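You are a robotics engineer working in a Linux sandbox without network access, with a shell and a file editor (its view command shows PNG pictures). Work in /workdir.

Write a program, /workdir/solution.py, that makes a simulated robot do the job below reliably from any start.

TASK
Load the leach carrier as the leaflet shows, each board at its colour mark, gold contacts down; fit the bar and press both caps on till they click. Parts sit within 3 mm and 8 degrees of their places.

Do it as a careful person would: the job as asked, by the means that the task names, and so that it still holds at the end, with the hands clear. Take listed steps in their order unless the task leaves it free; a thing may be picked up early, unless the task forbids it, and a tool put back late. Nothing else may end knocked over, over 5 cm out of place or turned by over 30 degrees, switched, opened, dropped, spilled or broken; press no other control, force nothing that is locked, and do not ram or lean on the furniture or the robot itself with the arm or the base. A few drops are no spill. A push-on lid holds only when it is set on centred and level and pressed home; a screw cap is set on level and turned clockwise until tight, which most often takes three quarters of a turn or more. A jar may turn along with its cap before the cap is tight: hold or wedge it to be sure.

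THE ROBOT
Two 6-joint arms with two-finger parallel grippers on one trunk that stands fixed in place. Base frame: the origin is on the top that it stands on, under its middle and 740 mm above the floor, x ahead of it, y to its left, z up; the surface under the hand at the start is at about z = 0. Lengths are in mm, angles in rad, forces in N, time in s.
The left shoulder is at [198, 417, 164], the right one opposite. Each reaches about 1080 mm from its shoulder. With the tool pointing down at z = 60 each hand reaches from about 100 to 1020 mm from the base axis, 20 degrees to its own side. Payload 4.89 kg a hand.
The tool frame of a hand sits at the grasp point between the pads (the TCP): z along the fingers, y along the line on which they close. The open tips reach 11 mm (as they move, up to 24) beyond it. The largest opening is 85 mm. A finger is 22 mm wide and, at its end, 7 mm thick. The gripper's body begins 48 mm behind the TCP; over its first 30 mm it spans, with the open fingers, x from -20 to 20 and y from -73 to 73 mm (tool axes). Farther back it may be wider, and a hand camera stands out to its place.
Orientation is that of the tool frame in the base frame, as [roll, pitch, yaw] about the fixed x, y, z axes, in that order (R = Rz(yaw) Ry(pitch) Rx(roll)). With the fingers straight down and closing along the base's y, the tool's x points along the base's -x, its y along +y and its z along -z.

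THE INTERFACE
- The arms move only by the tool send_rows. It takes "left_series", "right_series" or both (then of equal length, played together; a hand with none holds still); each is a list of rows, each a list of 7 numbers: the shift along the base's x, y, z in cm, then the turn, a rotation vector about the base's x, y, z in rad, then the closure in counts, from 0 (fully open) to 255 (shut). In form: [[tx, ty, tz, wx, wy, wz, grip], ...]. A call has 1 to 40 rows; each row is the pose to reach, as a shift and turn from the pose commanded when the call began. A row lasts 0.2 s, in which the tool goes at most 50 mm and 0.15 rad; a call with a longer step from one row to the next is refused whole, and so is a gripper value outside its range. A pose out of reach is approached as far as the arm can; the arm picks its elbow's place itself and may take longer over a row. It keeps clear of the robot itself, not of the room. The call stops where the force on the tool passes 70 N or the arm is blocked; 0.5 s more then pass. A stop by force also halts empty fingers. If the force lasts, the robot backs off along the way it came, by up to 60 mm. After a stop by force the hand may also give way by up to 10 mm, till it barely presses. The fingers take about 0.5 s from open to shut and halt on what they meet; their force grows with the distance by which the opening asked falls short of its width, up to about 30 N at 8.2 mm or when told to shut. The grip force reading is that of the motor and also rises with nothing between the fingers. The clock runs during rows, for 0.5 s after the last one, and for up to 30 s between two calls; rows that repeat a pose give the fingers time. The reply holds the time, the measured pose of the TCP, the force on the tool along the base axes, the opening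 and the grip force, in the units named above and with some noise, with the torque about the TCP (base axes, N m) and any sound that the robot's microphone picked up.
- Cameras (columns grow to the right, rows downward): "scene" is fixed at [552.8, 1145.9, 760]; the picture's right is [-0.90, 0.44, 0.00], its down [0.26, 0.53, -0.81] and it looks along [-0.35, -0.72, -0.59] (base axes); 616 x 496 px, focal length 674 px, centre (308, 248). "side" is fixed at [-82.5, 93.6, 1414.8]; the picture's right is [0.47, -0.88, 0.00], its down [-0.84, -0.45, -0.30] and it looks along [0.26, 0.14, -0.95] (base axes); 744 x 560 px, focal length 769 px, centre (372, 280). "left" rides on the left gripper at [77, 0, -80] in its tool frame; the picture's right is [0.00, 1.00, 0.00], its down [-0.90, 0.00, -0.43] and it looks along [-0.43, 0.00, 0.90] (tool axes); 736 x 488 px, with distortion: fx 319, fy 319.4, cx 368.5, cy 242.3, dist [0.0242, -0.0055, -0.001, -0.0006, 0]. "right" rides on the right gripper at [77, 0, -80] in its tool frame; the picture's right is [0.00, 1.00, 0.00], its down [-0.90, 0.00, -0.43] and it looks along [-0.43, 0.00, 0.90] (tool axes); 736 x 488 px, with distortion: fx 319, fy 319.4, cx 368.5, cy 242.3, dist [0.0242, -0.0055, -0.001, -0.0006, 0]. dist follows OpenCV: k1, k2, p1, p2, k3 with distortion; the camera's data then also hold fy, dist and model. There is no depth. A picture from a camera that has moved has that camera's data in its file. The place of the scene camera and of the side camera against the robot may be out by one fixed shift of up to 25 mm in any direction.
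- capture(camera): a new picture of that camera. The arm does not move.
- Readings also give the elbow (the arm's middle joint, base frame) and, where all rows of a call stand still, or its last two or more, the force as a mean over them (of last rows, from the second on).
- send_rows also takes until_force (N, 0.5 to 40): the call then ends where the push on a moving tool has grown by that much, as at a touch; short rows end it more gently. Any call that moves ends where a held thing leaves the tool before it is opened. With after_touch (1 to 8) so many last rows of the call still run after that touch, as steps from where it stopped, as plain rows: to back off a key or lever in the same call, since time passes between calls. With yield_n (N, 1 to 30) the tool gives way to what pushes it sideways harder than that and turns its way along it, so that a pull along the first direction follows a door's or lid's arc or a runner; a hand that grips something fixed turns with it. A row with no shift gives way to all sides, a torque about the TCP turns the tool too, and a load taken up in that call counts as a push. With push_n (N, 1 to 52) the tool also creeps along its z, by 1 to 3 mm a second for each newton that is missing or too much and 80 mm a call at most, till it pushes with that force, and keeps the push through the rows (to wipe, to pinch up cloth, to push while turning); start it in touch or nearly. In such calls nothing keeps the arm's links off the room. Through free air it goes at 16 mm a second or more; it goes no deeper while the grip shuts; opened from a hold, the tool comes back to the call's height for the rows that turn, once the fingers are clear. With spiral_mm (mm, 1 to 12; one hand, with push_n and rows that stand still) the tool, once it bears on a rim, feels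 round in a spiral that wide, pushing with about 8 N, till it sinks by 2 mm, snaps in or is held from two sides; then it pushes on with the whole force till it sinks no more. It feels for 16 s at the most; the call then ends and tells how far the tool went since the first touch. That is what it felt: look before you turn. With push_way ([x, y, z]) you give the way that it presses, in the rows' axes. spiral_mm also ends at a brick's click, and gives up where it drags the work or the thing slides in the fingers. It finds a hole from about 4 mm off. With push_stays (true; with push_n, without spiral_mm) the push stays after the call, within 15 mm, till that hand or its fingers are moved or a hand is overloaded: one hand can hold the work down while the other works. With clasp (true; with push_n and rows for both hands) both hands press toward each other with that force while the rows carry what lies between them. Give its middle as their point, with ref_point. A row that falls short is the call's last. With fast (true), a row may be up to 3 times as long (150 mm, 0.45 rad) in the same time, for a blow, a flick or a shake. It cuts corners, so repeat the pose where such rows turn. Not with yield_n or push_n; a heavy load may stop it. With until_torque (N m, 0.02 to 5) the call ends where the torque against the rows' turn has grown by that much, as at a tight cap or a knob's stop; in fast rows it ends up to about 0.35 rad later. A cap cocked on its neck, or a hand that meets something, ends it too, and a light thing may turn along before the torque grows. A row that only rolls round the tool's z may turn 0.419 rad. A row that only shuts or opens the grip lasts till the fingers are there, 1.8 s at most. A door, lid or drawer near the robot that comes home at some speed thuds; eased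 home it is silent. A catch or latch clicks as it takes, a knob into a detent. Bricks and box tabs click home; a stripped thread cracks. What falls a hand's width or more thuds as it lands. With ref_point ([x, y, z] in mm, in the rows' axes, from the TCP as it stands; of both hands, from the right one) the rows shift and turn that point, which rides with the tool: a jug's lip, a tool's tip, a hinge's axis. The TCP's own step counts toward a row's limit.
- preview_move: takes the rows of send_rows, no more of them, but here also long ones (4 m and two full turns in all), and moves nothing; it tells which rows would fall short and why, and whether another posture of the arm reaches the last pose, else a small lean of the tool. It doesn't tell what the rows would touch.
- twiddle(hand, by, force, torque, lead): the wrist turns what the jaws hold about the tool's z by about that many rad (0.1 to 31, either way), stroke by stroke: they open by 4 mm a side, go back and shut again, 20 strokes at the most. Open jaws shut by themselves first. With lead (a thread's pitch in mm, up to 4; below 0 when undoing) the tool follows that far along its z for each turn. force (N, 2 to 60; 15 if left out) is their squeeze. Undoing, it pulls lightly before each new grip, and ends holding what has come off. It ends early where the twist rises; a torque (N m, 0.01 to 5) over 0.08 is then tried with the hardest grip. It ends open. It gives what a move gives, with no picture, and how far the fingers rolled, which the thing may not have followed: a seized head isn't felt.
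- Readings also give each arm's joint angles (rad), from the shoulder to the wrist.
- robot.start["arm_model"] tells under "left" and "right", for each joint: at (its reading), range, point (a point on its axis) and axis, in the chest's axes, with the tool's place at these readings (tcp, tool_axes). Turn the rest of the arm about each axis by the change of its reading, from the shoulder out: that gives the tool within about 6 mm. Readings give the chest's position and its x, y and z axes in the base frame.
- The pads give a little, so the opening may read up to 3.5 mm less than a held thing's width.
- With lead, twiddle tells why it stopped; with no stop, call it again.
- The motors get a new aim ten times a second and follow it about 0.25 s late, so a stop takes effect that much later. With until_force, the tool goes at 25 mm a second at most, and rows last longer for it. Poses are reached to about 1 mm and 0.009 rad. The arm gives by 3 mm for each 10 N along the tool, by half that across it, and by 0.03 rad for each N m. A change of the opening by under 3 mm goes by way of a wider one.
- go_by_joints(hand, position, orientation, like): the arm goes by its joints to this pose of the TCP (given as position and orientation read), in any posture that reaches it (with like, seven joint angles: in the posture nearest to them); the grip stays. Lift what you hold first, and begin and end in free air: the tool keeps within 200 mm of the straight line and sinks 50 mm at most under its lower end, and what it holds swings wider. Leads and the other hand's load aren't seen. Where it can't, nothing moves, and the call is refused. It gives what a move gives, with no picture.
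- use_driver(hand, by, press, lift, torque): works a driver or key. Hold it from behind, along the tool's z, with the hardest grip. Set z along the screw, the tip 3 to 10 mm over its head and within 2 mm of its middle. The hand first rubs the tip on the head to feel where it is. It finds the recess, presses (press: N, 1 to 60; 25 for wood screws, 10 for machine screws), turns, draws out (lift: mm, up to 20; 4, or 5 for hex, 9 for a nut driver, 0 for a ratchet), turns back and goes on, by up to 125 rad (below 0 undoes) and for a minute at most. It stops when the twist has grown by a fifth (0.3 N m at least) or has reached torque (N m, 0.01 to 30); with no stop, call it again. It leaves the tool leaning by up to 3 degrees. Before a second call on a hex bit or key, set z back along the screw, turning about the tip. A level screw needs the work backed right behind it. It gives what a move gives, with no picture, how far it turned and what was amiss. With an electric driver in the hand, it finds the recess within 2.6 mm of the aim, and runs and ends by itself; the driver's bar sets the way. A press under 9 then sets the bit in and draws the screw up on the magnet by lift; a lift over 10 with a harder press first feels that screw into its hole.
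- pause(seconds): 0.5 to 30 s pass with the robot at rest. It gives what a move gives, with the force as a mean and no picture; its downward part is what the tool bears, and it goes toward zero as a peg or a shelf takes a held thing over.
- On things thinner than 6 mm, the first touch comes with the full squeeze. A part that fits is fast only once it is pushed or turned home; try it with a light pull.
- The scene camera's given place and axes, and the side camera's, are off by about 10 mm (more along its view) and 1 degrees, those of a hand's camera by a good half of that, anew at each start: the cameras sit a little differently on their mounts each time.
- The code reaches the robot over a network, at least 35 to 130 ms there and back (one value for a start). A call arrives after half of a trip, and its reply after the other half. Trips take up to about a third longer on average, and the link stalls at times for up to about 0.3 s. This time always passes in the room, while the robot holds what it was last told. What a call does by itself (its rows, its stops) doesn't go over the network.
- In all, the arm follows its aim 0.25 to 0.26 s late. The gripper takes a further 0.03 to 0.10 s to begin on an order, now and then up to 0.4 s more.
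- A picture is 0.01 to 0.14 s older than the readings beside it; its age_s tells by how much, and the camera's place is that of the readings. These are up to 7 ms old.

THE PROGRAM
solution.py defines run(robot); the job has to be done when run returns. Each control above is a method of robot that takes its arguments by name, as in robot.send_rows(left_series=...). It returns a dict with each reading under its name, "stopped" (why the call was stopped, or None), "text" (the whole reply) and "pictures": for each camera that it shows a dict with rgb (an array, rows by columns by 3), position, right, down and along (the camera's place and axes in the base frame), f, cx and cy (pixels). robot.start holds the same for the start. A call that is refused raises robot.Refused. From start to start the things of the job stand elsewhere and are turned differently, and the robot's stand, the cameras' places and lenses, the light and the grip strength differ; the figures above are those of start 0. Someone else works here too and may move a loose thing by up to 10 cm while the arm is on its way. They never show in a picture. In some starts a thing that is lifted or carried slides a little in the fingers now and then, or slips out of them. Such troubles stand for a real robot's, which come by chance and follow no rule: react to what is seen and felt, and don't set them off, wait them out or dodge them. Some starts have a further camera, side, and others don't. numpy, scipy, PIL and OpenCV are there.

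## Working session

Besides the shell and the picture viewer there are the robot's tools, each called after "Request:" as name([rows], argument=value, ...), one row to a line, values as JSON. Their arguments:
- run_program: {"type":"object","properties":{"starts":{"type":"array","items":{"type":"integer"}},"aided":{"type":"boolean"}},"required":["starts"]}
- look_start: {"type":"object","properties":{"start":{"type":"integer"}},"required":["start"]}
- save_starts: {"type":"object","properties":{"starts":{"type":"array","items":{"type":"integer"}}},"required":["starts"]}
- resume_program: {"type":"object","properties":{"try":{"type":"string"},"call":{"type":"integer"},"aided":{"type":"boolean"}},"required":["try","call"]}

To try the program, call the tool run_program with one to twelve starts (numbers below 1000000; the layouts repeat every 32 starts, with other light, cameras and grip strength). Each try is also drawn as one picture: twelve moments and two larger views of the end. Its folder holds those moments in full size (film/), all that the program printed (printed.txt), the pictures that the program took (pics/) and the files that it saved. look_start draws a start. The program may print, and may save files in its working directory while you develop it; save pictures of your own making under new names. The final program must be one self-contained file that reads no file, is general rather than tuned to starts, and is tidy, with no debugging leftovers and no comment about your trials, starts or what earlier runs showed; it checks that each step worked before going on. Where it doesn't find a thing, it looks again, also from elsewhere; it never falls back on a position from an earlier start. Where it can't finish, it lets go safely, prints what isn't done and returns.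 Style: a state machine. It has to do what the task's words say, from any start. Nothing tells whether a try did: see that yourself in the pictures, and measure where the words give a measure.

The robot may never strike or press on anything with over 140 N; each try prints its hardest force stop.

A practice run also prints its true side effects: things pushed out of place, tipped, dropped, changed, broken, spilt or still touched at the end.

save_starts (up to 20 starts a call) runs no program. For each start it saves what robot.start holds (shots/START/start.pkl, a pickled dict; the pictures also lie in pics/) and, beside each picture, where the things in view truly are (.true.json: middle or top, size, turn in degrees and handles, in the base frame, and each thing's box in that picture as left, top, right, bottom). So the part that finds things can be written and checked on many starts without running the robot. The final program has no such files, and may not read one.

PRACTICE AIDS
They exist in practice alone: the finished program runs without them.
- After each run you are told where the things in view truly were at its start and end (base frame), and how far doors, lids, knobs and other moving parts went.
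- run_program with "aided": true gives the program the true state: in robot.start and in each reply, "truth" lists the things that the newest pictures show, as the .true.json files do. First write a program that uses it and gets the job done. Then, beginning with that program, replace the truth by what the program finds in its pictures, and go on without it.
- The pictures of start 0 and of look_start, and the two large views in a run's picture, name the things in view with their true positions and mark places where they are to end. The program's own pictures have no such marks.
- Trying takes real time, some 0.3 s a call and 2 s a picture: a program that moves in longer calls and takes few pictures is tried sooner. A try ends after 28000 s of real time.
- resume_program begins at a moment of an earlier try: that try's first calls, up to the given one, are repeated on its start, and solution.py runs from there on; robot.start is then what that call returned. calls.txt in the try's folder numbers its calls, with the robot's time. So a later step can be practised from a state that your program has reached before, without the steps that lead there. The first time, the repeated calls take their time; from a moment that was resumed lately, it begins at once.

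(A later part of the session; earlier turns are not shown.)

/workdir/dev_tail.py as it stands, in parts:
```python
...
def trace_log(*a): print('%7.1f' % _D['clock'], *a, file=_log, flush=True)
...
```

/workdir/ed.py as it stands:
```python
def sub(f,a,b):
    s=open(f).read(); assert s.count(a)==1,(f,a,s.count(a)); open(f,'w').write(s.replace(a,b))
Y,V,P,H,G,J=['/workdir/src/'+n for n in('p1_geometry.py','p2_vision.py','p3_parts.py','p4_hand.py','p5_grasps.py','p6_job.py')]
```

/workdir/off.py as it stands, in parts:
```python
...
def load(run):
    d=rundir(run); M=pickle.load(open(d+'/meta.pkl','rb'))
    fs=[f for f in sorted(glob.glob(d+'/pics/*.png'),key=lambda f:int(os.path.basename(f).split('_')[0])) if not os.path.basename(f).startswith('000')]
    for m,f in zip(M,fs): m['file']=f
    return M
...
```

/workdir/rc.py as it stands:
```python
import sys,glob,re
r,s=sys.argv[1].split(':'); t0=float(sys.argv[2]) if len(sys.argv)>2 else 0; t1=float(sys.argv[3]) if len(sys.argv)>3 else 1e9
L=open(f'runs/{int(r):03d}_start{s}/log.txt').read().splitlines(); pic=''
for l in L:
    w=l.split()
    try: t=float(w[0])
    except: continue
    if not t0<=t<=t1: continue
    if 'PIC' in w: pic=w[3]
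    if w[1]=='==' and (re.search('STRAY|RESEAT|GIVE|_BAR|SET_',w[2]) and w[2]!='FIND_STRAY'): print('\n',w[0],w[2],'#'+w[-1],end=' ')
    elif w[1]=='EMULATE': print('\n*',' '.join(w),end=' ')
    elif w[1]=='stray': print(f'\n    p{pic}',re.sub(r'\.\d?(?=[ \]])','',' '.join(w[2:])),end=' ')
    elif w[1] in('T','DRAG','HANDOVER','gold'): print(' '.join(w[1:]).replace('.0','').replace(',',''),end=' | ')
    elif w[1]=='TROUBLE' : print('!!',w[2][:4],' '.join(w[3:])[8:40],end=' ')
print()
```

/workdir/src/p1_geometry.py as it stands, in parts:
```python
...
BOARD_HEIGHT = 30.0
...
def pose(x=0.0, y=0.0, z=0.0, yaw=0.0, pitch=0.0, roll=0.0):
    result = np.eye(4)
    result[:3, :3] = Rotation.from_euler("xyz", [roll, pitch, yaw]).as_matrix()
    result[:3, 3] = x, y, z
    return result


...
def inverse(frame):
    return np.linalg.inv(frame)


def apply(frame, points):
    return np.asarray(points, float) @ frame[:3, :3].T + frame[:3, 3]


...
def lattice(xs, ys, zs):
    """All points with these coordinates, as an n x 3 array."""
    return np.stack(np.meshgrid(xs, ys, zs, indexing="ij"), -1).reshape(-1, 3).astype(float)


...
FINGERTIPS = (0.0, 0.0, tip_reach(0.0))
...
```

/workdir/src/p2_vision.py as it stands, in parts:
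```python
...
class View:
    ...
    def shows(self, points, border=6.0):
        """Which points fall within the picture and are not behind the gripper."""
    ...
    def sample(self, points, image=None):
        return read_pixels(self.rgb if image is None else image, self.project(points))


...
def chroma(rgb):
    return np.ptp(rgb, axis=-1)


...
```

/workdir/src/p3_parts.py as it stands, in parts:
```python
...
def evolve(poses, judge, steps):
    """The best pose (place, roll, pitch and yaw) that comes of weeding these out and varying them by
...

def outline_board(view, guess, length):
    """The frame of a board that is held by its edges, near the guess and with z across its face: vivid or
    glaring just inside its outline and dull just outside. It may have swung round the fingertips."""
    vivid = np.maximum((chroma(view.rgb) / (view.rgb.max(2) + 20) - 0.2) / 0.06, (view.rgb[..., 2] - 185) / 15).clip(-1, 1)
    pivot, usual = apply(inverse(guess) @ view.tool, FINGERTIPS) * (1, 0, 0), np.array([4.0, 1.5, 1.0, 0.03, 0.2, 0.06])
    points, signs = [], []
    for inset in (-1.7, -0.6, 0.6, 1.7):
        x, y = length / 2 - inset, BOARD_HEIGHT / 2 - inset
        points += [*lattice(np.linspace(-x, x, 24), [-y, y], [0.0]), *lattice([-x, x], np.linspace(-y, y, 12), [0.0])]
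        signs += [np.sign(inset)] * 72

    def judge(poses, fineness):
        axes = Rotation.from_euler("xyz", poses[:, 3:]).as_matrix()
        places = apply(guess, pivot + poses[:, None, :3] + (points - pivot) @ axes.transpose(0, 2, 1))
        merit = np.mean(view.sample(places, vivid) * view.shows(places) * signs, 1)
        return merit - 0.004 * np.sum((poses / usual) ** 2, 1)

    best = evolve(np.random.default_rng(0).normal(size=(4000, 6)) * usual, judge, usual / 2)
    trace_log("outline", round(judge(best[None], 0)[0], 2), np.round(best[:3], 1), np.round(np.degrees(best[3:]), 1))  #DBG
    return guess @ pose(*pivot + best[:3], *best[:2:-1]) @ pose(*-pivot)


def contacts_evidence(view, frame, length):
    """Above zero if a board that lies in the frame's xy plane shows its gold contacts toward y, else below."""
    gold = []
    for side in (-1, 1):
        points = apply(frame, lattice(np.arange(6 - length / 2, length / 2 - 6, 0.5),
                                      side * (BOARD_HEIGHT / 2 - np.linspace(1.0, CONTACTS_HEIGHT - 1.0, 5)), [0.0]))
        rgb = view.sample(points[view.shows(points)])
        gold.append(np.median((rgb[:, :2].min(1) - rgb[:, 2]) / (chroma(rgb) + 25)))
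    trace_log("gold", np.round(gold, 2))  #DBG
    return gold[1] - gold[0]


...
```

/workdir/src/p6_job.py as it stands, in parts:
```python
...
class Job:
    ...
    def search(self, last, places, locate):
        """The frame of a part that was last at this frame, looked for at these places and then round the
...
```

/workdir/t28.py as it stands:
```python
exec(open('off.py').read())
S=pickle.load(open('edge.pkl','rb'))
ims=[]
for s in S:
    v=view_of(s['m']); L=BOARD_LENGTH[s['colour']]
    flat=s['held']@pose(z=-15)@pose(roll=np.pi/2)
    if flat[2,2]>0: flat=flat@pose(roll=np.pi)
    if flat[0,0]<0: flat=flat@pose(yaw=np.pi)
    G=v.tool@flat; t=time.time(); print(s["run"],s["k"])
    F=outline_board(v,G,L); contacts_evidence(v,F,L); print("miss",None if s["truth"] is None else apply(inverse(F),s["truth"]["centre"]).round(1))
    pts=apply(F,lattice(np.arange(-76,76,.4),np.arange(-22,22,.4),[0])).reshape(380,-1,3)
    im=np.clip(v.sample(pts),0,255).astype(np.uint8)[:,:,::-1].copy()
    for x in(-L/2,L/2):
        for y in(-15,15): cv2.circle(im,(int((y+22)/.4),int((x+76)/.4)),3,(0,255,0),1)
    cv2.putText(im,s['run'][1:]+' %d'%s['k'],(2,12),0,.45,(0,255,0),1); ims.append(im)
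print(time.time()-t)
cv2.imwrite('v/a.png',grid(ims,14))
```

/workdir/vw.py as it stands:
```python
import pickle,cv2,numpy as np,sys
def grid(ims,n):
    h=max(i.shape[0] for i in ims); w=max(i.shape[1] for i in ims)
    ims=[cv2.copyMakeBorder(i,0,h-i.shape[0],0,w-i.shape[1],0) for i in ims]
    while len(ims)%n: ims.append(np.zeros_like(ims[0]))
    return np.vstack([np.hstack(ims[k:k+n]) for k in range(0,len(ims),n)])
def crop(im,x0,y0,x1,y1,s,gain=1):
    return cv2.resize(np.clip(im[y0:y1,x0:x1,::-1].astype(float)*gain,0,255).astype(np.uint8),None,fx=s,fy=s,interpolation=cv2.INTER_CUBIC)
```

View /workdir/v/a.png

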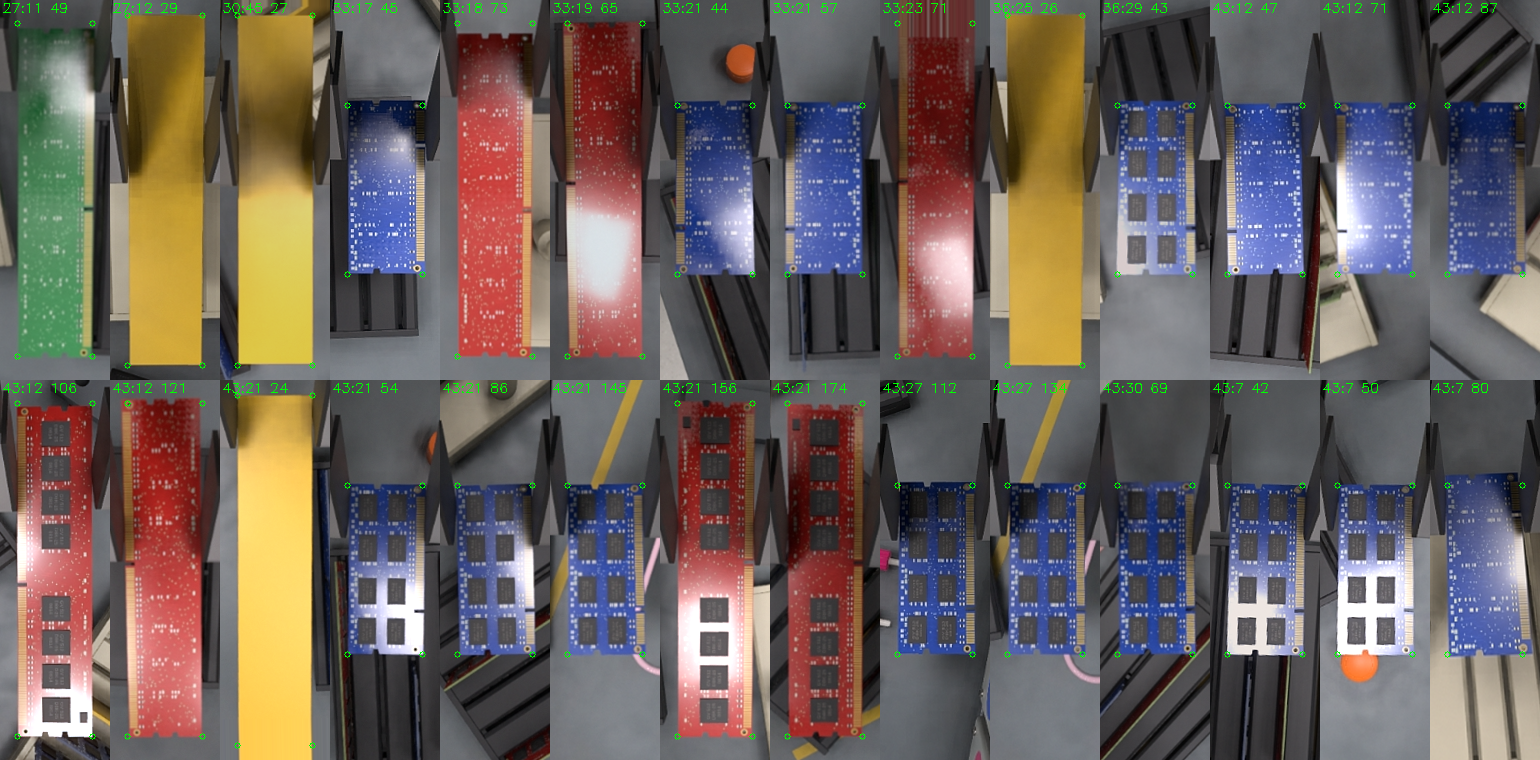

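```bash
cd /workdir && export OMP_NUM_THREADS=1 OPENBLAS_NUM_THREADS=1 MALLOC_TRIM_THRESHOLD_=1000000000 MALLOC_MMAP_THRESHOLD_=1000000000 && python3 - <<'EOF'
from ed import *
s=open(P).read()
a=s.index('def outline_board'); b=s.index('def contacts_evidence',a)
s=s[:a]+'''def outline_board(view, guess, length):
    """The frame of a board that is held by its edges, near the guess and with z across its face: vivid or
    glaring just inside its outline and dull just outside. It may have swung round the fingertips."""
    saturation = chroma(view.rgb) / (view.rgb.max(2) + 20)
    vivid = np.maximum(saturation / 0.4, (view.rgb[..., 2] - 170) / 30).clip(0, 1)
    pivot = apply(inverse(guess) @ view.tool, FINGERTIPS) * (1, 0, 0)
    usual = np.array([4.0, 1.5, 1.0, 0.03, 0.2, 0.06])
    insets = np.array([-1.7, -0.6, 0.6, 1.7])
    rims = np.array([np.r_[lattice(np.linspace(-x, x, 24), [-y, y], [0.0]), lattice([-x, x], np.linspace(-y, y, 12), [0.0])]
                     for x, y in zip(length / 2 - insets, BOARD_HEIGHT / 2 - insets)])
    rims = rims[:, view.shows(apply(guess, rims[-1]), 20.0)]

    def judge(poses, _):
        axes = Rotation.from_euler("xyz", poses[:, 3:]).as_matrix()
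        places = apply(guess, pivot + poses[:, None, :3] + (rims.reshape(-1, 3) - pivot) @ axes.transpose(0, 2, 1))
        levels = view.sample(places, vivid).reshape(len(poses), len(insets), -1).mean(2)
        return levels @ np.sign(insets) - 0.008 * np.sum((poses / usual) ** 2, 1)

    best = evolve(np.random.default_rng(0).normal(size=(4000, 6)) * usual, judge, usual / 2)
    trace_log("outline", round(judge(best[None], 0)[0], 2), np.round(best[:3], 1), np.round(np.degrees(best[3:]), 1))  #DBG
    return guess @ pose(*pivot + best[:3], *best[:2:-1]) @ pose(*-pivot)


'''+s[b:]
open(P,'w').write(s)
EOF
python3 t28.py | paste - - - - 
```

```text
027:11 49	    outline 1.22 [-3.8  0.   0.6] [ 0.3 -3.6  0.7]	    gold [-0.14  0.63]	miss [ 3.   0.5 -2.1]
027:12 29	    outline 1.46 [0.5 0.  0.4] [-0.1 -3.5 -0.4]	    gold [0.61 0.62]	miss [ 2.6  0.5 -1.5]
030:45 27	    outline 1.57 [-2.4 -0.1  1.3] [-0.8 -2.5 -0.6]	    gold [0.68 0.72]	miss [ 0.9 -0.5 -1.9]
033:17 45	    outline 1.39 [ 1.2 -0.3  0.1] [0.  0.4 0.9]	    gold [-0.75  0.27]	miss None
033:18 73	    outline 1.4 [-3.7 -0.1  0.6] [ 0.4 -1.4 -0.1]	    gold [0.03 0.41]	miss None
033:19 65	    outline 1.33 [1.8 0.5 0.7] [-1.5 -2.1 -1.7]	    gold [ 0.28 -0.01]	miss None
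033:21 44	    outline 1.29 [ 2.4  0.  -0.2] [-1.1  0.4 -1.1]	    gold [ 0.29 -0.52]	miss None
033:21 57	    outline 1.19 [1.9 0.6 1.3] [-0.8 -0.1  0. ]	    gold [ 0.18 -0.74]	miss None
033:23 71	    outline 1.4 [ 0.7 -0.7  1.8] [ 0.5 -0.1 -0.5]	    gold [ 0.37 -0.01]	miss None
036:25 26	    outline 1.48 [-1.9 -0.   0.4] [ 0.1 -2.8 -0.1]	    gold [0.59 0.6 ]	miss None
036:29 43	    outline 1.26 [ 2.6  0.1 -0.3] [0.1 4.  3. ]	    gold [-0.52  0.32]	miss None
043:12 47	    outline 1.45 [0.3 0.1 0.9] [-0.8 -3.  -1.5]	    gold [ 0.32 -0.75]	miss [ 0.5 -0.5 -2.3]
043:12 71	    outline 1.34 [0.4 0.4 0.3] [-0.3 -0.3 -0.7]	    gold [ 0.13 -0.72]	miss [-0.3 -0.1 -1.2]
043:12 87	    outline 1.21 [ 0.  -0.4  0. ] [-0.8  3.3  0. ]	    gold [-0.65  0.28]	miss [-0.8  0.4  1. ]
043:12 106	    outline 1.32 [ 0.8 -0.4  0.7] [-1.  -1.  -1.5]	    gold [0.32 0.01]	miss [ 1.4  0.4 -1.3]
043:12 121	    outline 1.32 [1.3 1.6 1.3] [-0.8 -2.8  0.3]	    gold [0.34 0.01]	miss [ 1.1 -0.9 -1.1]
043:21 24	    outline 1.65 [ 7.3 -0.   2.1] [ 0.2 -2.1 -1.1]	    gold [0.6 0.6]	miss [-5.6 -0.6 -3.4]
043:21 54	    outline 1.25 [ 3.2 -0.2  0. ] [-0.2 -0.5  3.2]	    gold [-0.69  0.15]	miss [-1.2  0.   0. ]
043:21 86	    outline 1.29 [-0.9 -0.6  0.8] [ 0.  -7.4  2. ]	    gold [-0.69  0.14]	miss [ 0.7  0.3 -2. ]
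043:21 145	    outline 1.04 [ 2.7 -0.2 -0.6] [0.1 2.8 2.3]	    gold [-0.72  0.36]	miss [-1.   0.1  1.3]
043:21 156	    outline 1.38 [1.2 0.6 0.5] [ 0.  -1.4  1. ]	    gold [-0.01  0.35]	miss [ 0.6 -0.5 -0.8]
043:21 174	    outline 1.47 [-1.4  0.2  1.5] [ 0.3 -4.6  1.5]	    gold [0.02 0.38]	miss [ 2.3 -0.4 -2.3]
043:27 112	    outline 1.38 [ 2.4 -0.8 -1.2] [ 0.4  0.4 -0.7]	    gold [-0.75  0.31]	miss [-1.5  0.8  1.7]
043:27 134	    outline 1.15 [ 2.1  0.9 -0.8] [-0. -0.  2.]	    gold [-0.7   0.34]	miss [-0.5 -0.7  0.9]
043:30 69	    outline 1.32 [-0.9 -0.2 -0.2] [  0.7 -17.7   4.6]	    gold [-0.74  0.23]	miss [-1.3  1.2  1.3]
043:7 42	    outline 1.21 [ 3.3  0.7 -0.3] [ 0.2 -1.9  5.4]	    gold [-0.58  0.32]	miss [-0.7 -0.  -0.2]
043:7 50	    outline 1.39 [2.5 0.6 0.3] [-0.6 -0.6  4.7]	    gold [-0.58  0.27]	miss [ 0.4 -0.1 -0.7]
043:7 80	    outline 1.12 [ 0.8  0.4 -0.1] [-0.2  3.2  0.5]	    gold [-0.7   0.13]	miss [-2.1  0.2  1.8]
0.5240368843078613			
```

```bash
cd /workdir && python3 rc.py 43:21 | cut -c1-170 | head -150
```

```text
* 101.8 EMULATE None yellow 
* 141.7 EMULATE None yellow !! INSE 'a part slipped out of the finge 
    p20 [292 -65 2] [90 0 17] 1.45 2.53 
    p23 [290 -67 0] [-88 -0 17] 2 2.37 T yellow [288 -67 1] 17 90 [0 2] | 
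 173.5 LIFT_STRAY #114 gold [0.6 0.6] | T yellow [287 -67 89] 17 90 [88 90] | 
 189.3 PASS_STRAY #122 HANDOVER left [290. 120. 135.] [0. 0. 8.] 0.1 | 
* 250.3 EMULATE None green 
* 282.3 EMULATE None green 
* 318.6 EMULATE None green 
* 356.1 EMULATE drop blue !! PICK 'a part slipped out of the finge 
    p41 [389 427 19 ] [-87 -0 -9] 2.78 2.98 T blue l [388 424 18] -10 90 [17 19] | T yellow [292 97 23] 3 180 [8 38] | 
 375.2 DRAG_STRAY #261 DRAG [ -3. -15. 0.] | 
    p45 [387 417 19] [-91 -0 -4] 2.57 2.96 T blue l [386 415 18] -5 90 [17 19] | T yellow [292 97 23] 3 180 [8 38] | 
 405.4 DRAG_STRAY #280 DRAG [ 2. 25. 0.] | 
    p49 [390 435 18] [-90 -0 -5] 2 2.96 T blue l [389 433 18] -5 90 [17 19] | T yellow [292 97 23] 3 180 [8 38] | 
 436.0 DRAG_STRAY #299 DRAG [25. -2. 0.] | 
    p53 [414 433 18] [-89 0 -5] 2.57 2.97 T blue l [413 430 18] -5 90 [17 19] | T yellow [292 97 23] 3 180 [8 38] | 
 466.7 LIFT_STRAY #318 gold [-0.67 -0.23] | T blue l [413 432 94] -3 90 [93 95] | T yellow [292 97 23] 3 180 [8 38] | 
 482.9 PASS_STRAY #326 HANDOVER left [370. -60. 135.] [20. 0. 8.] 7.3 | 
* 555.5 EMULATE way blue !! PICK 'a part slipped out of the finge 
    p61 [323 325 15] [91 -9 59] 2 2.82 T blue l [321 324 12] -120 98 [0 24] | T yellow [292 97 23] 2 180 [8 38] | 
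 579.7 DRAG_STRAY #390 DRAG [ -9. -23. 0.] | 
    p65 [323 325 17 ] [90 -0 57] 2.04 2.92 T blue l [321 323 12] -120 98 [0 24] | T yellow [292 97 23] 2 180 [8 38] | 
 620.1 DRAG_STRAY #411 DRAG [ 8. -24. 0.] | 
    p69 [324 325 16] [91 -2 58] 2.04 2.91 T blue l [321 323 12] -120 98 [0 24] | T yellow [292 97 23] 2 180 [8 38] | 
 662.8 DRAG_STRAY #432 DRAG [-21. -34. -0.] | 
    p73 [319 317 14 ] [-84 -8 59] 2.37 2.9 T blue l [317 317 11] -120 97 [0 22] | T yellow [292 97 23] 2 180 [8 38] | 
 698.5 DRAG_STRAY #450 DRAG [-20. -34. -0.] | 
    p77 [319 315 13 ] [-85 -12 61] 2.43 2.9 T blue l [317 316 11] -120 97 [0 21] | T yellow [292 95 23] 3 180 [8 38] | 
 734.6 DRAG_STRAY #468 DRAG [19. 34. 0.] | 
    p81 [334 326 13] [ 94 -12 56] 1.58 2.63 T blue l [331 326 12] -124 100 [0 25] | T yellow [292 95 23] 3 180 [8 38] | 
 777.1 DRAG_STRAY #489 DRAG [21. 33. 0.] | 
    p85 [352 354 19] [87 -0 55] 2.19 2.99 T blue l [350 355 18] -125 90 [17 19] | T yellow [292 95 23] 3 180 [8 38] | 
 817.0 LIFT_STRAY #509 gold [ 0.12 -0.68] | T blue l [352 356 93] -123 91 [90 95] | T yellow [292 95 23] 3 180 [8 38] | 
 838.1 PASS_STRAY #520 HANDOVER left [370. -60. 135.] [-20. -0. 8.] 7.5 | 
 890.7 RESEAT_BOARD #553 
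* 925.0 EMULATE lean blue !! PICK 'a part slipped out of the finge 
    p93 [302 -94 26] [11 -0 19] 0.89 1.15 
* 991.6 EMULATE drop blue !! PICK 'a part slipped out of the finge 
    p100 [ 333 -175 30] [ 0 -2 20] 0.81 1.09 
* 1057.8 EMULATE way blue !! PICK 'a part slipped out of the finge 
    p110 [250 37 34] [-0 -0 8] 1 1.14 T blue l [250 36 32] 9 0 [17 47] | T yellow [292 95 23] 3 180 [8 38] | 
 1076.9 PINCH_STRAY #694 
* 1125.2 EMULATE drop blue !! PICK 'a part slipped out of the finge 
    p117 [ 256 -183 35] [-20 1 20] 0.53 1.27 T blue l [256 -185 32] 20 18 [17 46] | T yellow [292 94 23] 3 174 [8 38] | 
 1143.1 PINCH_STRAY #745 !! PINC 'the fingers missed a part') 
    p121 [ 257 -185 33] [-26 0 20] 0.47 1.48 T blue l [257 -187 32] 20 20 [17 46] | T yellow [292 94 23] 3 174 [8 38] | 
 1172.1 PINCH_STRAY #766 !! PINC 'the fingers missed a part') 
    p125 [ 258 -188 33] [-27 -0 19] 0.79 1.54 T blue l [258 -190 31] 20 24 [17 45] | T yellow [292 94 23] 3 174 [8 38] | 
 1204.5 PINCH_STRAY #786 !! PINC 'the fingers missed a part') 
    p129 [ 258 -189 34] [-27 -0 20] 0.82 1.54 T blue l [258 -191 31] 20 28 [17 45] | T yellow [292 94 23] 3 174 [8 38] | 
 1232.5 PINCH_STRAY #806 !! PINC 'the fingers missed a part') 
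    p133 [ 288 -233 0] [86 -0 24] 1.95 2.55 
    p136 [ 287 -233 2] [-101 0 26 ] 1.38 2.49 T blue l [288 -236 1] 25 90 [0 2] | T yellow [292 94 23] 3 174 [8 38] | 
 1277.6 DRAG_STRAY #837 DRAG [ 7. -13. 0.] | 
    p140 [ 292 -241 3] [75 -0 22] 1.42 2.48 T blue l [293 -245 1] 23 90 [0 2] | T yellow [292 94 23] 3 174 [8 38] | 
 1307.8 DRAG_STRAY #856 DRAG [ 6. -14. 0.] | 
    p144 [ 297 -249 3] [-106 0 18] 1.43 2.47 T blue l [297 -253 1] 19 90 [0 2] | T yellow [292 94 23] 3 174 [8 38] | 
 1338.2 LIFT_STRAY #875 gold [-0.68 0.24] | T blue l [294 -249 89] 21 90 [88 90] | T yellow [292 94 23] 3 174 [8 38] | 
 1353.6 PASS_STRAY #883 HANDOVER right [370. -60. 135.] [20. 0. 8.] 0.5 | 
* 1404.9 EMULATE way red !! PICK 'a part slipped out of the finge 
    p152 [368 297 2] [94 -0 -7] 2 2.57 
    p155 [368 297 2] [89 0 -7] 2.07 2.56 T yellow [292 94 23] 3 174 [8 38] | T red de [367 295 1] -7 90 [0 2] | 
 1442.3 LIFT_STRAY #946 gold [-02 0.23] | T yellow [292 94 23] 3 174 [8 38] | T red de [367 298 91] -6 90 [90 92] | 
 1459.2 PASS_STRAY #955 HANDOVER left [370. -60. 135.] [33. -0. 8.] 7.5 | 
* 1524.4 EMULATE drop red !! PICK 'a part slipped out of the finge 
    p163 [348 400 29 ] [2 0 0] 0.72 0.91 
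* 1603.2 EMULATE lean red !! PICK 'a part slipped out of the finge 
    p170 [ 283 -129 19] [-84 -0 59] 2.76 3.02 
    p173 [ 282 -128 20] [-98 0 60] 2.63 3.02 T yellow [292 94 23] 3 174 [8 38] | T red de [284 -131 18] 60 90 [17 19] | 
 1641.1 LIFT_STRAY #1080 gold [01 0.31] | T yellow [292 94 23] 3 174 [8 38] | T red de [281 -130 88] 62 90 [87 89] | 
 1660.6 PASS_STRAY #1093 HANDOVER right [370. -60. 135.] [33. -0. 8.] 0.8 | 
 1701.2 SEEK_BAR #1121 
 1705.2 PICK_BAR #1124 
 1721.9 FIT_BAR #1136 
 1736.3 CHECK_BAR #1147 
```

```bash
cd /workdir && awk '$1>=1140 && $1<=1162' runs/043_start21/log.txt | cut -c1-200; cat show.py; python3 show.py 43:21 115,116,117,118 1
```

```text
 1141.3 #743  mv r 22 [267.3, -221.2, 149.5] F [-0.8, -0.2, 0.1] [0.01, -0.04, 0.0] gap 85.3 0.1   
 1143.1 #744  mv r 6 [266.9, -226.5, 149.4] F [-0.5, -0.4, -0.4] [-0.03, 0.01, 0.03] gap 85.3 0.0   
 1143.1 #745 PIC 117 right ['views', 'views_around']
 1143.1 stray [ 256.4 -183.4   35.8] [-20.6   1.1  20.2] 0.53 1.27
 1143.1    T blue l [256.0, -185.0, 32.0] 20.0 18 [17.0, 46.0]
 1143.1    T yellow [292.0, 94.0, 23.0] 3.0 174 [8.0, 38.0]
 1143.1 == PINCH_STRAY after call 745
 1143.1 PLAN right blue [ 255. -179.] -> 0.0 -35.9 cost 0.1 grasp [0. 0. 8.] -0.0
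 1148.6 #749  mv r 18 [247.6, -157.2, 112.7] F [0.3, 0.1, -0.2] [0.01, 0.0, 0.0] gap 30.1 0.1   
 1148.6 #750 PIC 118 right ['pinch_stray', 'run']
 1148.6 top edge 0.9583333333333334 [-0.2 -0.6]
 1148.6 top end 7.25
 1150.1 #751  mv r 4 [244.0, -173.3, 74.1] F [-0.9, -0.2, 0.0] [-0.01, 0.01, -0.03] gap 13.9 0.0   
 1151.5 #752  mv r 4 [245.0, -171.3, 75.7] F [-0.7, -0.3, 0.0] [0.0, 0.0, 0.02] gap 13.9 0.1   
 1151.5 settled 2 [-0.05  0.06  0.66] [ 4.6 -2.4  3.8]
 1154.3 #753  mv r 11 [248.9, -177.6, 55.8] F [0.1, 1.1, -0.2] [0.01, 0.02, -0.01] gap 13.9 0.1 {'until_force': 6.0}  
 1155.9 #754  mv r 3 [248.7, -177.6, 56.4] F [-0.7, 2.4, -0.3] [0.11, 0.06, 0.03] gap 5.0 24.9   
 1157.1 #755  mv r 3 [248.8, -177.7, 56.3] F [0.1, 0.6, 0.1] [-0.01, -0.02, 0.0] gap 13.3 0.2   
 1157.1 TROUBLE PINCH_STRAY Trouble('the fingers missed a part')
 1157.1 == CHOOSE_BOARD after call 755
 1157.1 == FIND_STRAY after call 755
 1158.7 #756  mv r 5 [250.9, -177.3, 113.3] F [0.6, 0.7, 1.0] [0.02, -0.01, -0.02] gap 13.3 0.0   
 1160.8 #758  mv r 7 [276.7, -176.4, 145.9] F [0.7, -0.3, -0.4] [0.0, 0.0, 0.01] gap 85.1 0.1   
 1160.8 #759 PIC 119 right ['views', 'views_around']
exec(open('off.py').read())
M=load(sys.argv[1]); ks=[int(a) for a in sys.argv[2].split(',')]; sc=float(sys.argv[3]) if len(sys.argv)>3 else .55
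ims=[cv2.putText(cv2.resize(cv2.imread(M[k]['file']),None,fx=sc,fy=sc,interpolation=cv2.INTER_AREA),str(k),(5,20),0,.7,(0,255,0),2) for k in ks]
cv2.imwrite('v/a.png',grid(ims,min(len(ks),int(1300/736/sc) or 1)))
```

View /workdir/v/a.png

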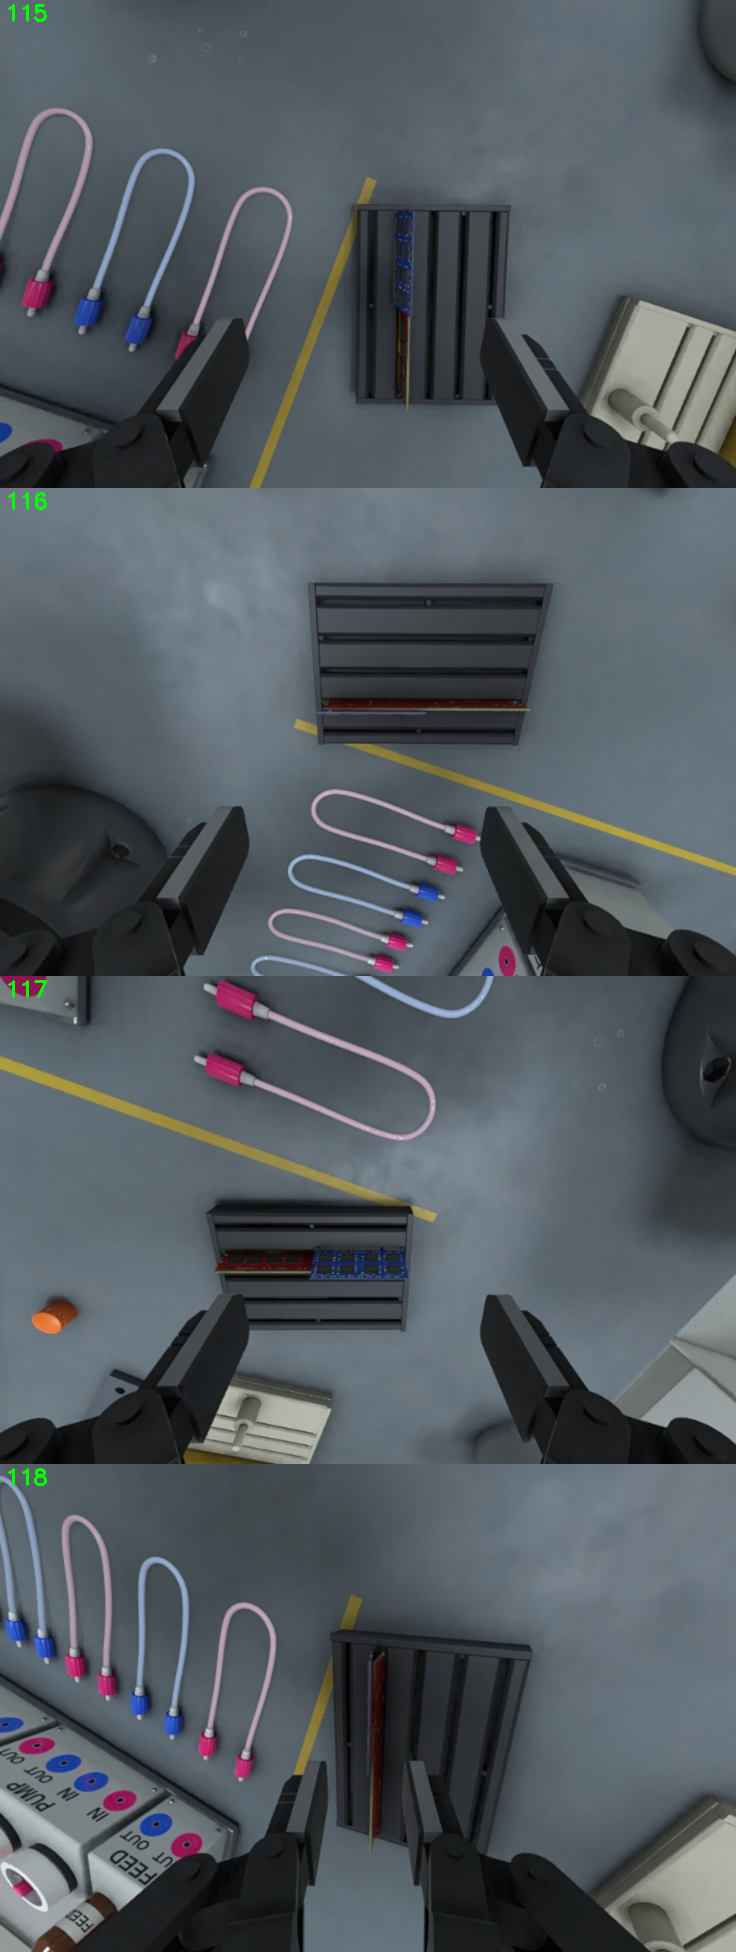

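```bash
cd /workdir && cat > t29.py <<'EOF'
import glob,re,collections
# first state and true pose after each drop (aided runs with T lines)
C=collections.Counter()
for d in sorted(glob.glob('runs/0*')):
    try: L=open(d+'/log.txt').read().splitlines()
    except: continue
    drop=None; T=[]
    for l in L:
        if 'EMULATE' in l: mode=l.split()[2]; col=l.split()[3]
        if 'TROUBLE' in l and 'Dropped' in l: drop=l.split()[0]; T=[]
        m=re.search(r' T (\w+).*\[(.*?)\] (\S+) (\d+) \[(.*?)\]',l)
        if m: T.append((m[1],int(m[4]),m[5]))
        if drop and '==' in l and 'STRAY' in l and 'FIND' not in l:
            t=[x for x in T if not(x[0]=='yellow' and x[1]>170)]
            if t: print(d[5:],drop,l.split()[2],t)
            drop=None
EOF
python3 t29.py | cut -c1-130 | awk '{print}' | grep -v "90, '0.0, 2.0')\]$" | tail -70
```

```text
023_start11 341.9 DRAG_STRAY [('green', 90, '17.0, 19.0')]
023_start12 122.3 RIGHT_STRAY [('yellow', 52, '14.0, 34.0')]
023_start2 112.0 DRAG_STRAY [('yellow', 90, '17.0, 19.0')]
027_start11 115.8 RIGHT_STRAY [('yellow', 52, '14.0, 34.0')]
027_start11 239.3 PINCH_STRAY [('yellow', 0, '17.0, 47.0')]
027_start11 307.1 PINCH_STRAY [('green', 0, '0.0, 30.0')]
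027_start11 564.4 PINCH_STRAY [('green', 7, '8.0, 45.0')]
027_start12 120.9 RIGHT_STRAY [('yellow', 52, '14.0, 34.0')]
027_start12 252.8 LIFT_STRAY [('yellow', 90, '17.0, 19.0')]
027_start12 355.6 PINCH_STRAY [('green', 0, '0.0, 30.0')]
027_start12 422.6 RIGHT_STRAY [('green', 52, '14.0, 34.0')]
027_start12 588.5 PINCH_STRAY [('green', 0, '17.0, 47.0')]
027_start12 658.4 DRAG_STRAY [('blue', 100, '0.0, 29.0')]
027_start2 111.4 DRAG_STRAY [('yellow', 90, '17.0, 19.0')]Traceback (most recent call last):
  File "/workdir/t29.py", line 9, in <module>
    if 'EMULATE' in l: mode=l.split()[2]; col=l.split()[3]
                                              ~~~~~~~~~^^^
IndexError: list index out of range
```

```bash
cd /workdir && sed -i "/if 'EMULATE' in l/d" t29.py && python3 t29.py | cut -c1-110 > /tmp/a.txt; wc -l /tmp/a.txt; python3 - <<'EOF'
import re,collections
C=collections.Counter()
for l in open('/tmp/a.txt'):
    m=re.search(r"(\w+)_STRAY \[\('(\w+)', (\d+), '(.*?), (.*?)'",l)
    t=int(m[3]); C[(m[1],'%d'%(t//15*15),int(float(m[4])//4*4))]+=1
for k in sorted(C): print(k,C[k])
EOF
```

```text
44 /tmp/a.txt
('DRAG', '165', 8) 1
('DRAG', '180', 8) 1
('DRAG', '30', 16) 2
('DRAG', '90', 0) 6
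('DRAG', '90', 16) 7
('LIFT', '0', 8) 1
('LIFT', '30', 16) 3
('LIFT', '90', 0) 3
('LIFT', '90', 16) 4
('PINCH', '0', 0) 2
('PINCH', '0', 8) 1
('PINCH', '0', 16) 3
('PINCH', '15', 16) 1
('PINCH', '180', 8) 1
('PINCH', '30', 16) 2
('RIGHT', '180', 8) 1
('RIGHT', '30', 16) 1
('RIGHT', '45', 12) 4
```

```bash
cd /workdir && python3 rc.py 43:27 1340 | cut -c1-150 | sed 's/| T yellow.*//' | head -50; echo; python3 rc.py 43:30 380 | cut -c1-170 | head -70
```

```text
* 1346.3 EMULATE way red !! PICK 'a part slipped out of the finge 
    p141 [361 357 19] [ 96 -0 -24] 1.95 2.79 T blue l [328 171 28] -67 41 [16 40] | T blue l [250 180 23] -67 180 [8 38] | T red de [361 359 18] -24 9
 1365.1 LIFT_STRAY #861 !! LIFT 'the fingers missed a part') 
    p144 [359 354 20] [ 97 -0 -26 ] 2.14 2.93 T blue l [328 171 28] -67 41 [16 40] | T blue l [250 180 23] -67 180 [8 38] | T red de [360 356 18] -25 
 1395.9 DRAG_STRAY #880 DRAG [-11. -22. 0.] | 
    p148 [352 338 19] [ 92 -0 -25] 2.62 3.0 T blue l [328 171 28] -67 41 [16 40] | T blue l [250 180 23] -67 180 [8 38] | T red de [352 339 18] -25 90
 1427.1 DRAG_STRAY #899 DRAG [ 32. -15. 0.] | 
    p152 [375 329 19] [ 93 -0 -26] 2.42 2.98 T blue l [328 171 28] -67 41 [16 40] | T blue l [250 180 23] -67 180 [8 38] | T red de [375 329 18] -25 9
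 1460.4 DRAG_STRAY #918 DRAG [-36. 18. -0.] | 
    p156 [352 342 20] [-87 0 -26] 2.43 3.02 T blue l [328 171 28] -67 41 [16 40] | T blue l [250 180 23] -67 180 [8 38] | T red de [351 342 18] -25 90
 1495.4 DRAG_STRAY #937 DRAG [-36. 18. 0.] | 
    p159 [321 357 20 ] [ 92 -0 -25] 2.39 3.0 T blue l [328 171 28] -67 41 [16 40] | T blue l [250 180 23] -67 180 [8 38] | T red de [321 358 18] -25 9
 1525.8 DRAG_STRAY #953 DRAG [ 36. -17. 0.] | 
    p162 [351 344 20] [-89 -0 -26] 2.33 3.02 T blue l [328 171 28] -67 41 [16 40] | T blue l [250 180 23] -67 180 [8 38] | T red de [351 345 18] -25 9
 1561.5 DRAG_STRAY #970 DRAG [ 36. -18. 0.] | 
    p165 [382 334 22] [-86 0 -29] 2.35 3.07 T blue l [328 171 28] -67 41 [16 40] | T blue l [250 180 23] -67 180 [8 38] | T red de [381 332 18] -25 90
 1592.2 DRAG_STRAY #986 DRAG [-10. -23. 0.] | 
    p168 [375 315 19] [ 90 0 -26] 2.37 2.99 T blue l [328 171 28] -67 41 [16 40] | T blue l [250 180 23] -67 180 [8 38] | T red de [375 315 18] -26 90
 1621.0 DRAG_STRAY #1002 DRAG [ -8. -24. 0.] | 
    p171 [365 292 2] [-86 -0 -24] 1.95 2.57 T blue l [328 171 28] -67 41 [16 40] | T blue l [250 180 23] -67 180 [8 38] | T red de [366 293 1] -24 90 
 1649.8 LIFT_STRAY #1018 !! LIFT 'the fingers met something besid 
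    p174 [366 291 2] [-87 -0 -24] 2 2.58 T blue l [328 171 28] -67 41 [16 40] | T blue l [250 180 23] -67 180 [8 38] | T red de [366 293 1] -24 90 [0 
 1684.4 LIFT_STRAY #1036 !! LIFT 'the fingers met something besid 
    p177 [366 291 2] [-88 -0 -24] 2 2.58 T blue l [328 171 28] -67 41 [16 40] | T blue l [250 180 23] -67 180 [8 38] | T red de [366 293 1] -24 90 [0 
 1717.7 LIFT_STRAY #1052 !! LIFT 'the fingers met something besid 


    p41 [355 435 19] [92 0 8] 2.59 2.97 T blue l [355 432 18] 8 90 [17 19] | 
 392.1 DRAG_STRAY #244 DRAG [ 6. -24. 0.] | 
    p45 [360 420 18] [-89 0 6] 2.56 2.97 T blue l [360 417 18] 7 90 [17 19] | 
 423.5 DRAG_STRAY #263 DRAG [ 2. -15. 0.] | 
    p49 [361 412 20] [81 0 6] 2.44 2.96 T blue l [361 409 18] 8 90 [17 19] | 
 454.4 DRAG_STRAY #282 DRAG [-40. -5. 0.] | 
    p53 [332 410 20 ] [-95 0 8] 2.64 2.99 T blue l [332 407 18] 9 90 [17 19] | 
 488.1 DRAG_STRAY #301 DRAG [-3. 25. 0.] | 
    p57 [330 430 18] [-90 0 9 ] 2.56 2.95 T blue l [330 427 18] 9 90 [17 19] | 
 519.8 DRAG_STRAY #320 DRAG [-3. 25. 0.] | 
    p61 [330 447 19] [97 0 10] 2 2.62 T blue l [329 445 18] 10 90 [17 19] | 
 551.2 LIFT_STRAY #339 !! LIFT 'a part slipped out of the finge 
    p64 [339 432 17] [87 1 47] 2.23 2.48 T blue l [341 430 18] 48 90 [17 19] | T red de [293 452 19] 11 89 [17 22] | 
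 580.2 DRAG_STRAY #356 DRAG [27. 29. -0.] | 
    p68 [358 451 18] [-86 0 45] 1.89 2.9 T blue l [359 449 18] 49 90 [17 19] | T red de [305 464 19] 19 89 [17 22] | 
 613.5 LIFT_STRAY #375 gold [-0.69 -0.72] | T blue l [361 451 98] 51 90 [86 110] | T red de [289 503 1] -1 90 [0 2] | 
 629.3 PASS_STRAY #383 HANDOVER left [290. 120. 135.] [20. 0. 8.] 0.5 | !! PASS 'the fingers met something on th T blue l [286 134 128] 19 134 [108 149] | T red de [289 5
 644.2 PASS_STRAY #393 HANDOVER left [290. 120. 135.] [20. 0. 8.] 0.5 | !! PASS 'the fingers met something on th T blue l [284 136 126] 12 137 [109 144] | T red de [289 5
 660.9 PASS_STRAY #405 HANDOVER left [290. 120. 135.] [20. 0. 8.] 0.5 | !! PASS 'the fingers missed a part') T blue l [284 136 126] 12 138 [109 143] | T red de [289 503 1
 684.5 PASS_STRAY #420 !! PASS 'a part slipped out of the finge 
    p75 [269 100 2] [90 0 23] 2.18 2.56 T blue l [267 101 1] 22 90 [0 2] | T red de [289 503 1] -1 90 [0 2] | 
 710.2 DRAG_STRAY #435 DRAG [-37. -16. 0.] | 
    p78 [240 85 2 ] [-89 -0 22] 2.39 2.56 T blue l [238 86 1] 23 90 [0 2] | T red de [289 503 1] -1 90 [0 2] | 
 745.1 DRAG_STRAY #451 DRAG [-37. -15. -0.] | 
```

```bash
cd /workdir && python3 - <<'EOF'
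exec(open('off.py').read())
ims=[]
for run,ks in (('43:27',(139,146,169)),('43:30',(39,47,59,62,66,76))):
    M=load(run)
    for k in ks:
        ims.append(cv2.putText(cv2.resize(cv2.imread(M[k]['file'])[20:400,130:610],None,fx=.9,fy=.9,interpolation=cv2.INTER_AREA),run+' '+str(k),(5,20),0,.7,(0,255,0),2))
cv2.imwrite('v/a.png',grid(ims,3))
EOF
```

```text
(no output)
```

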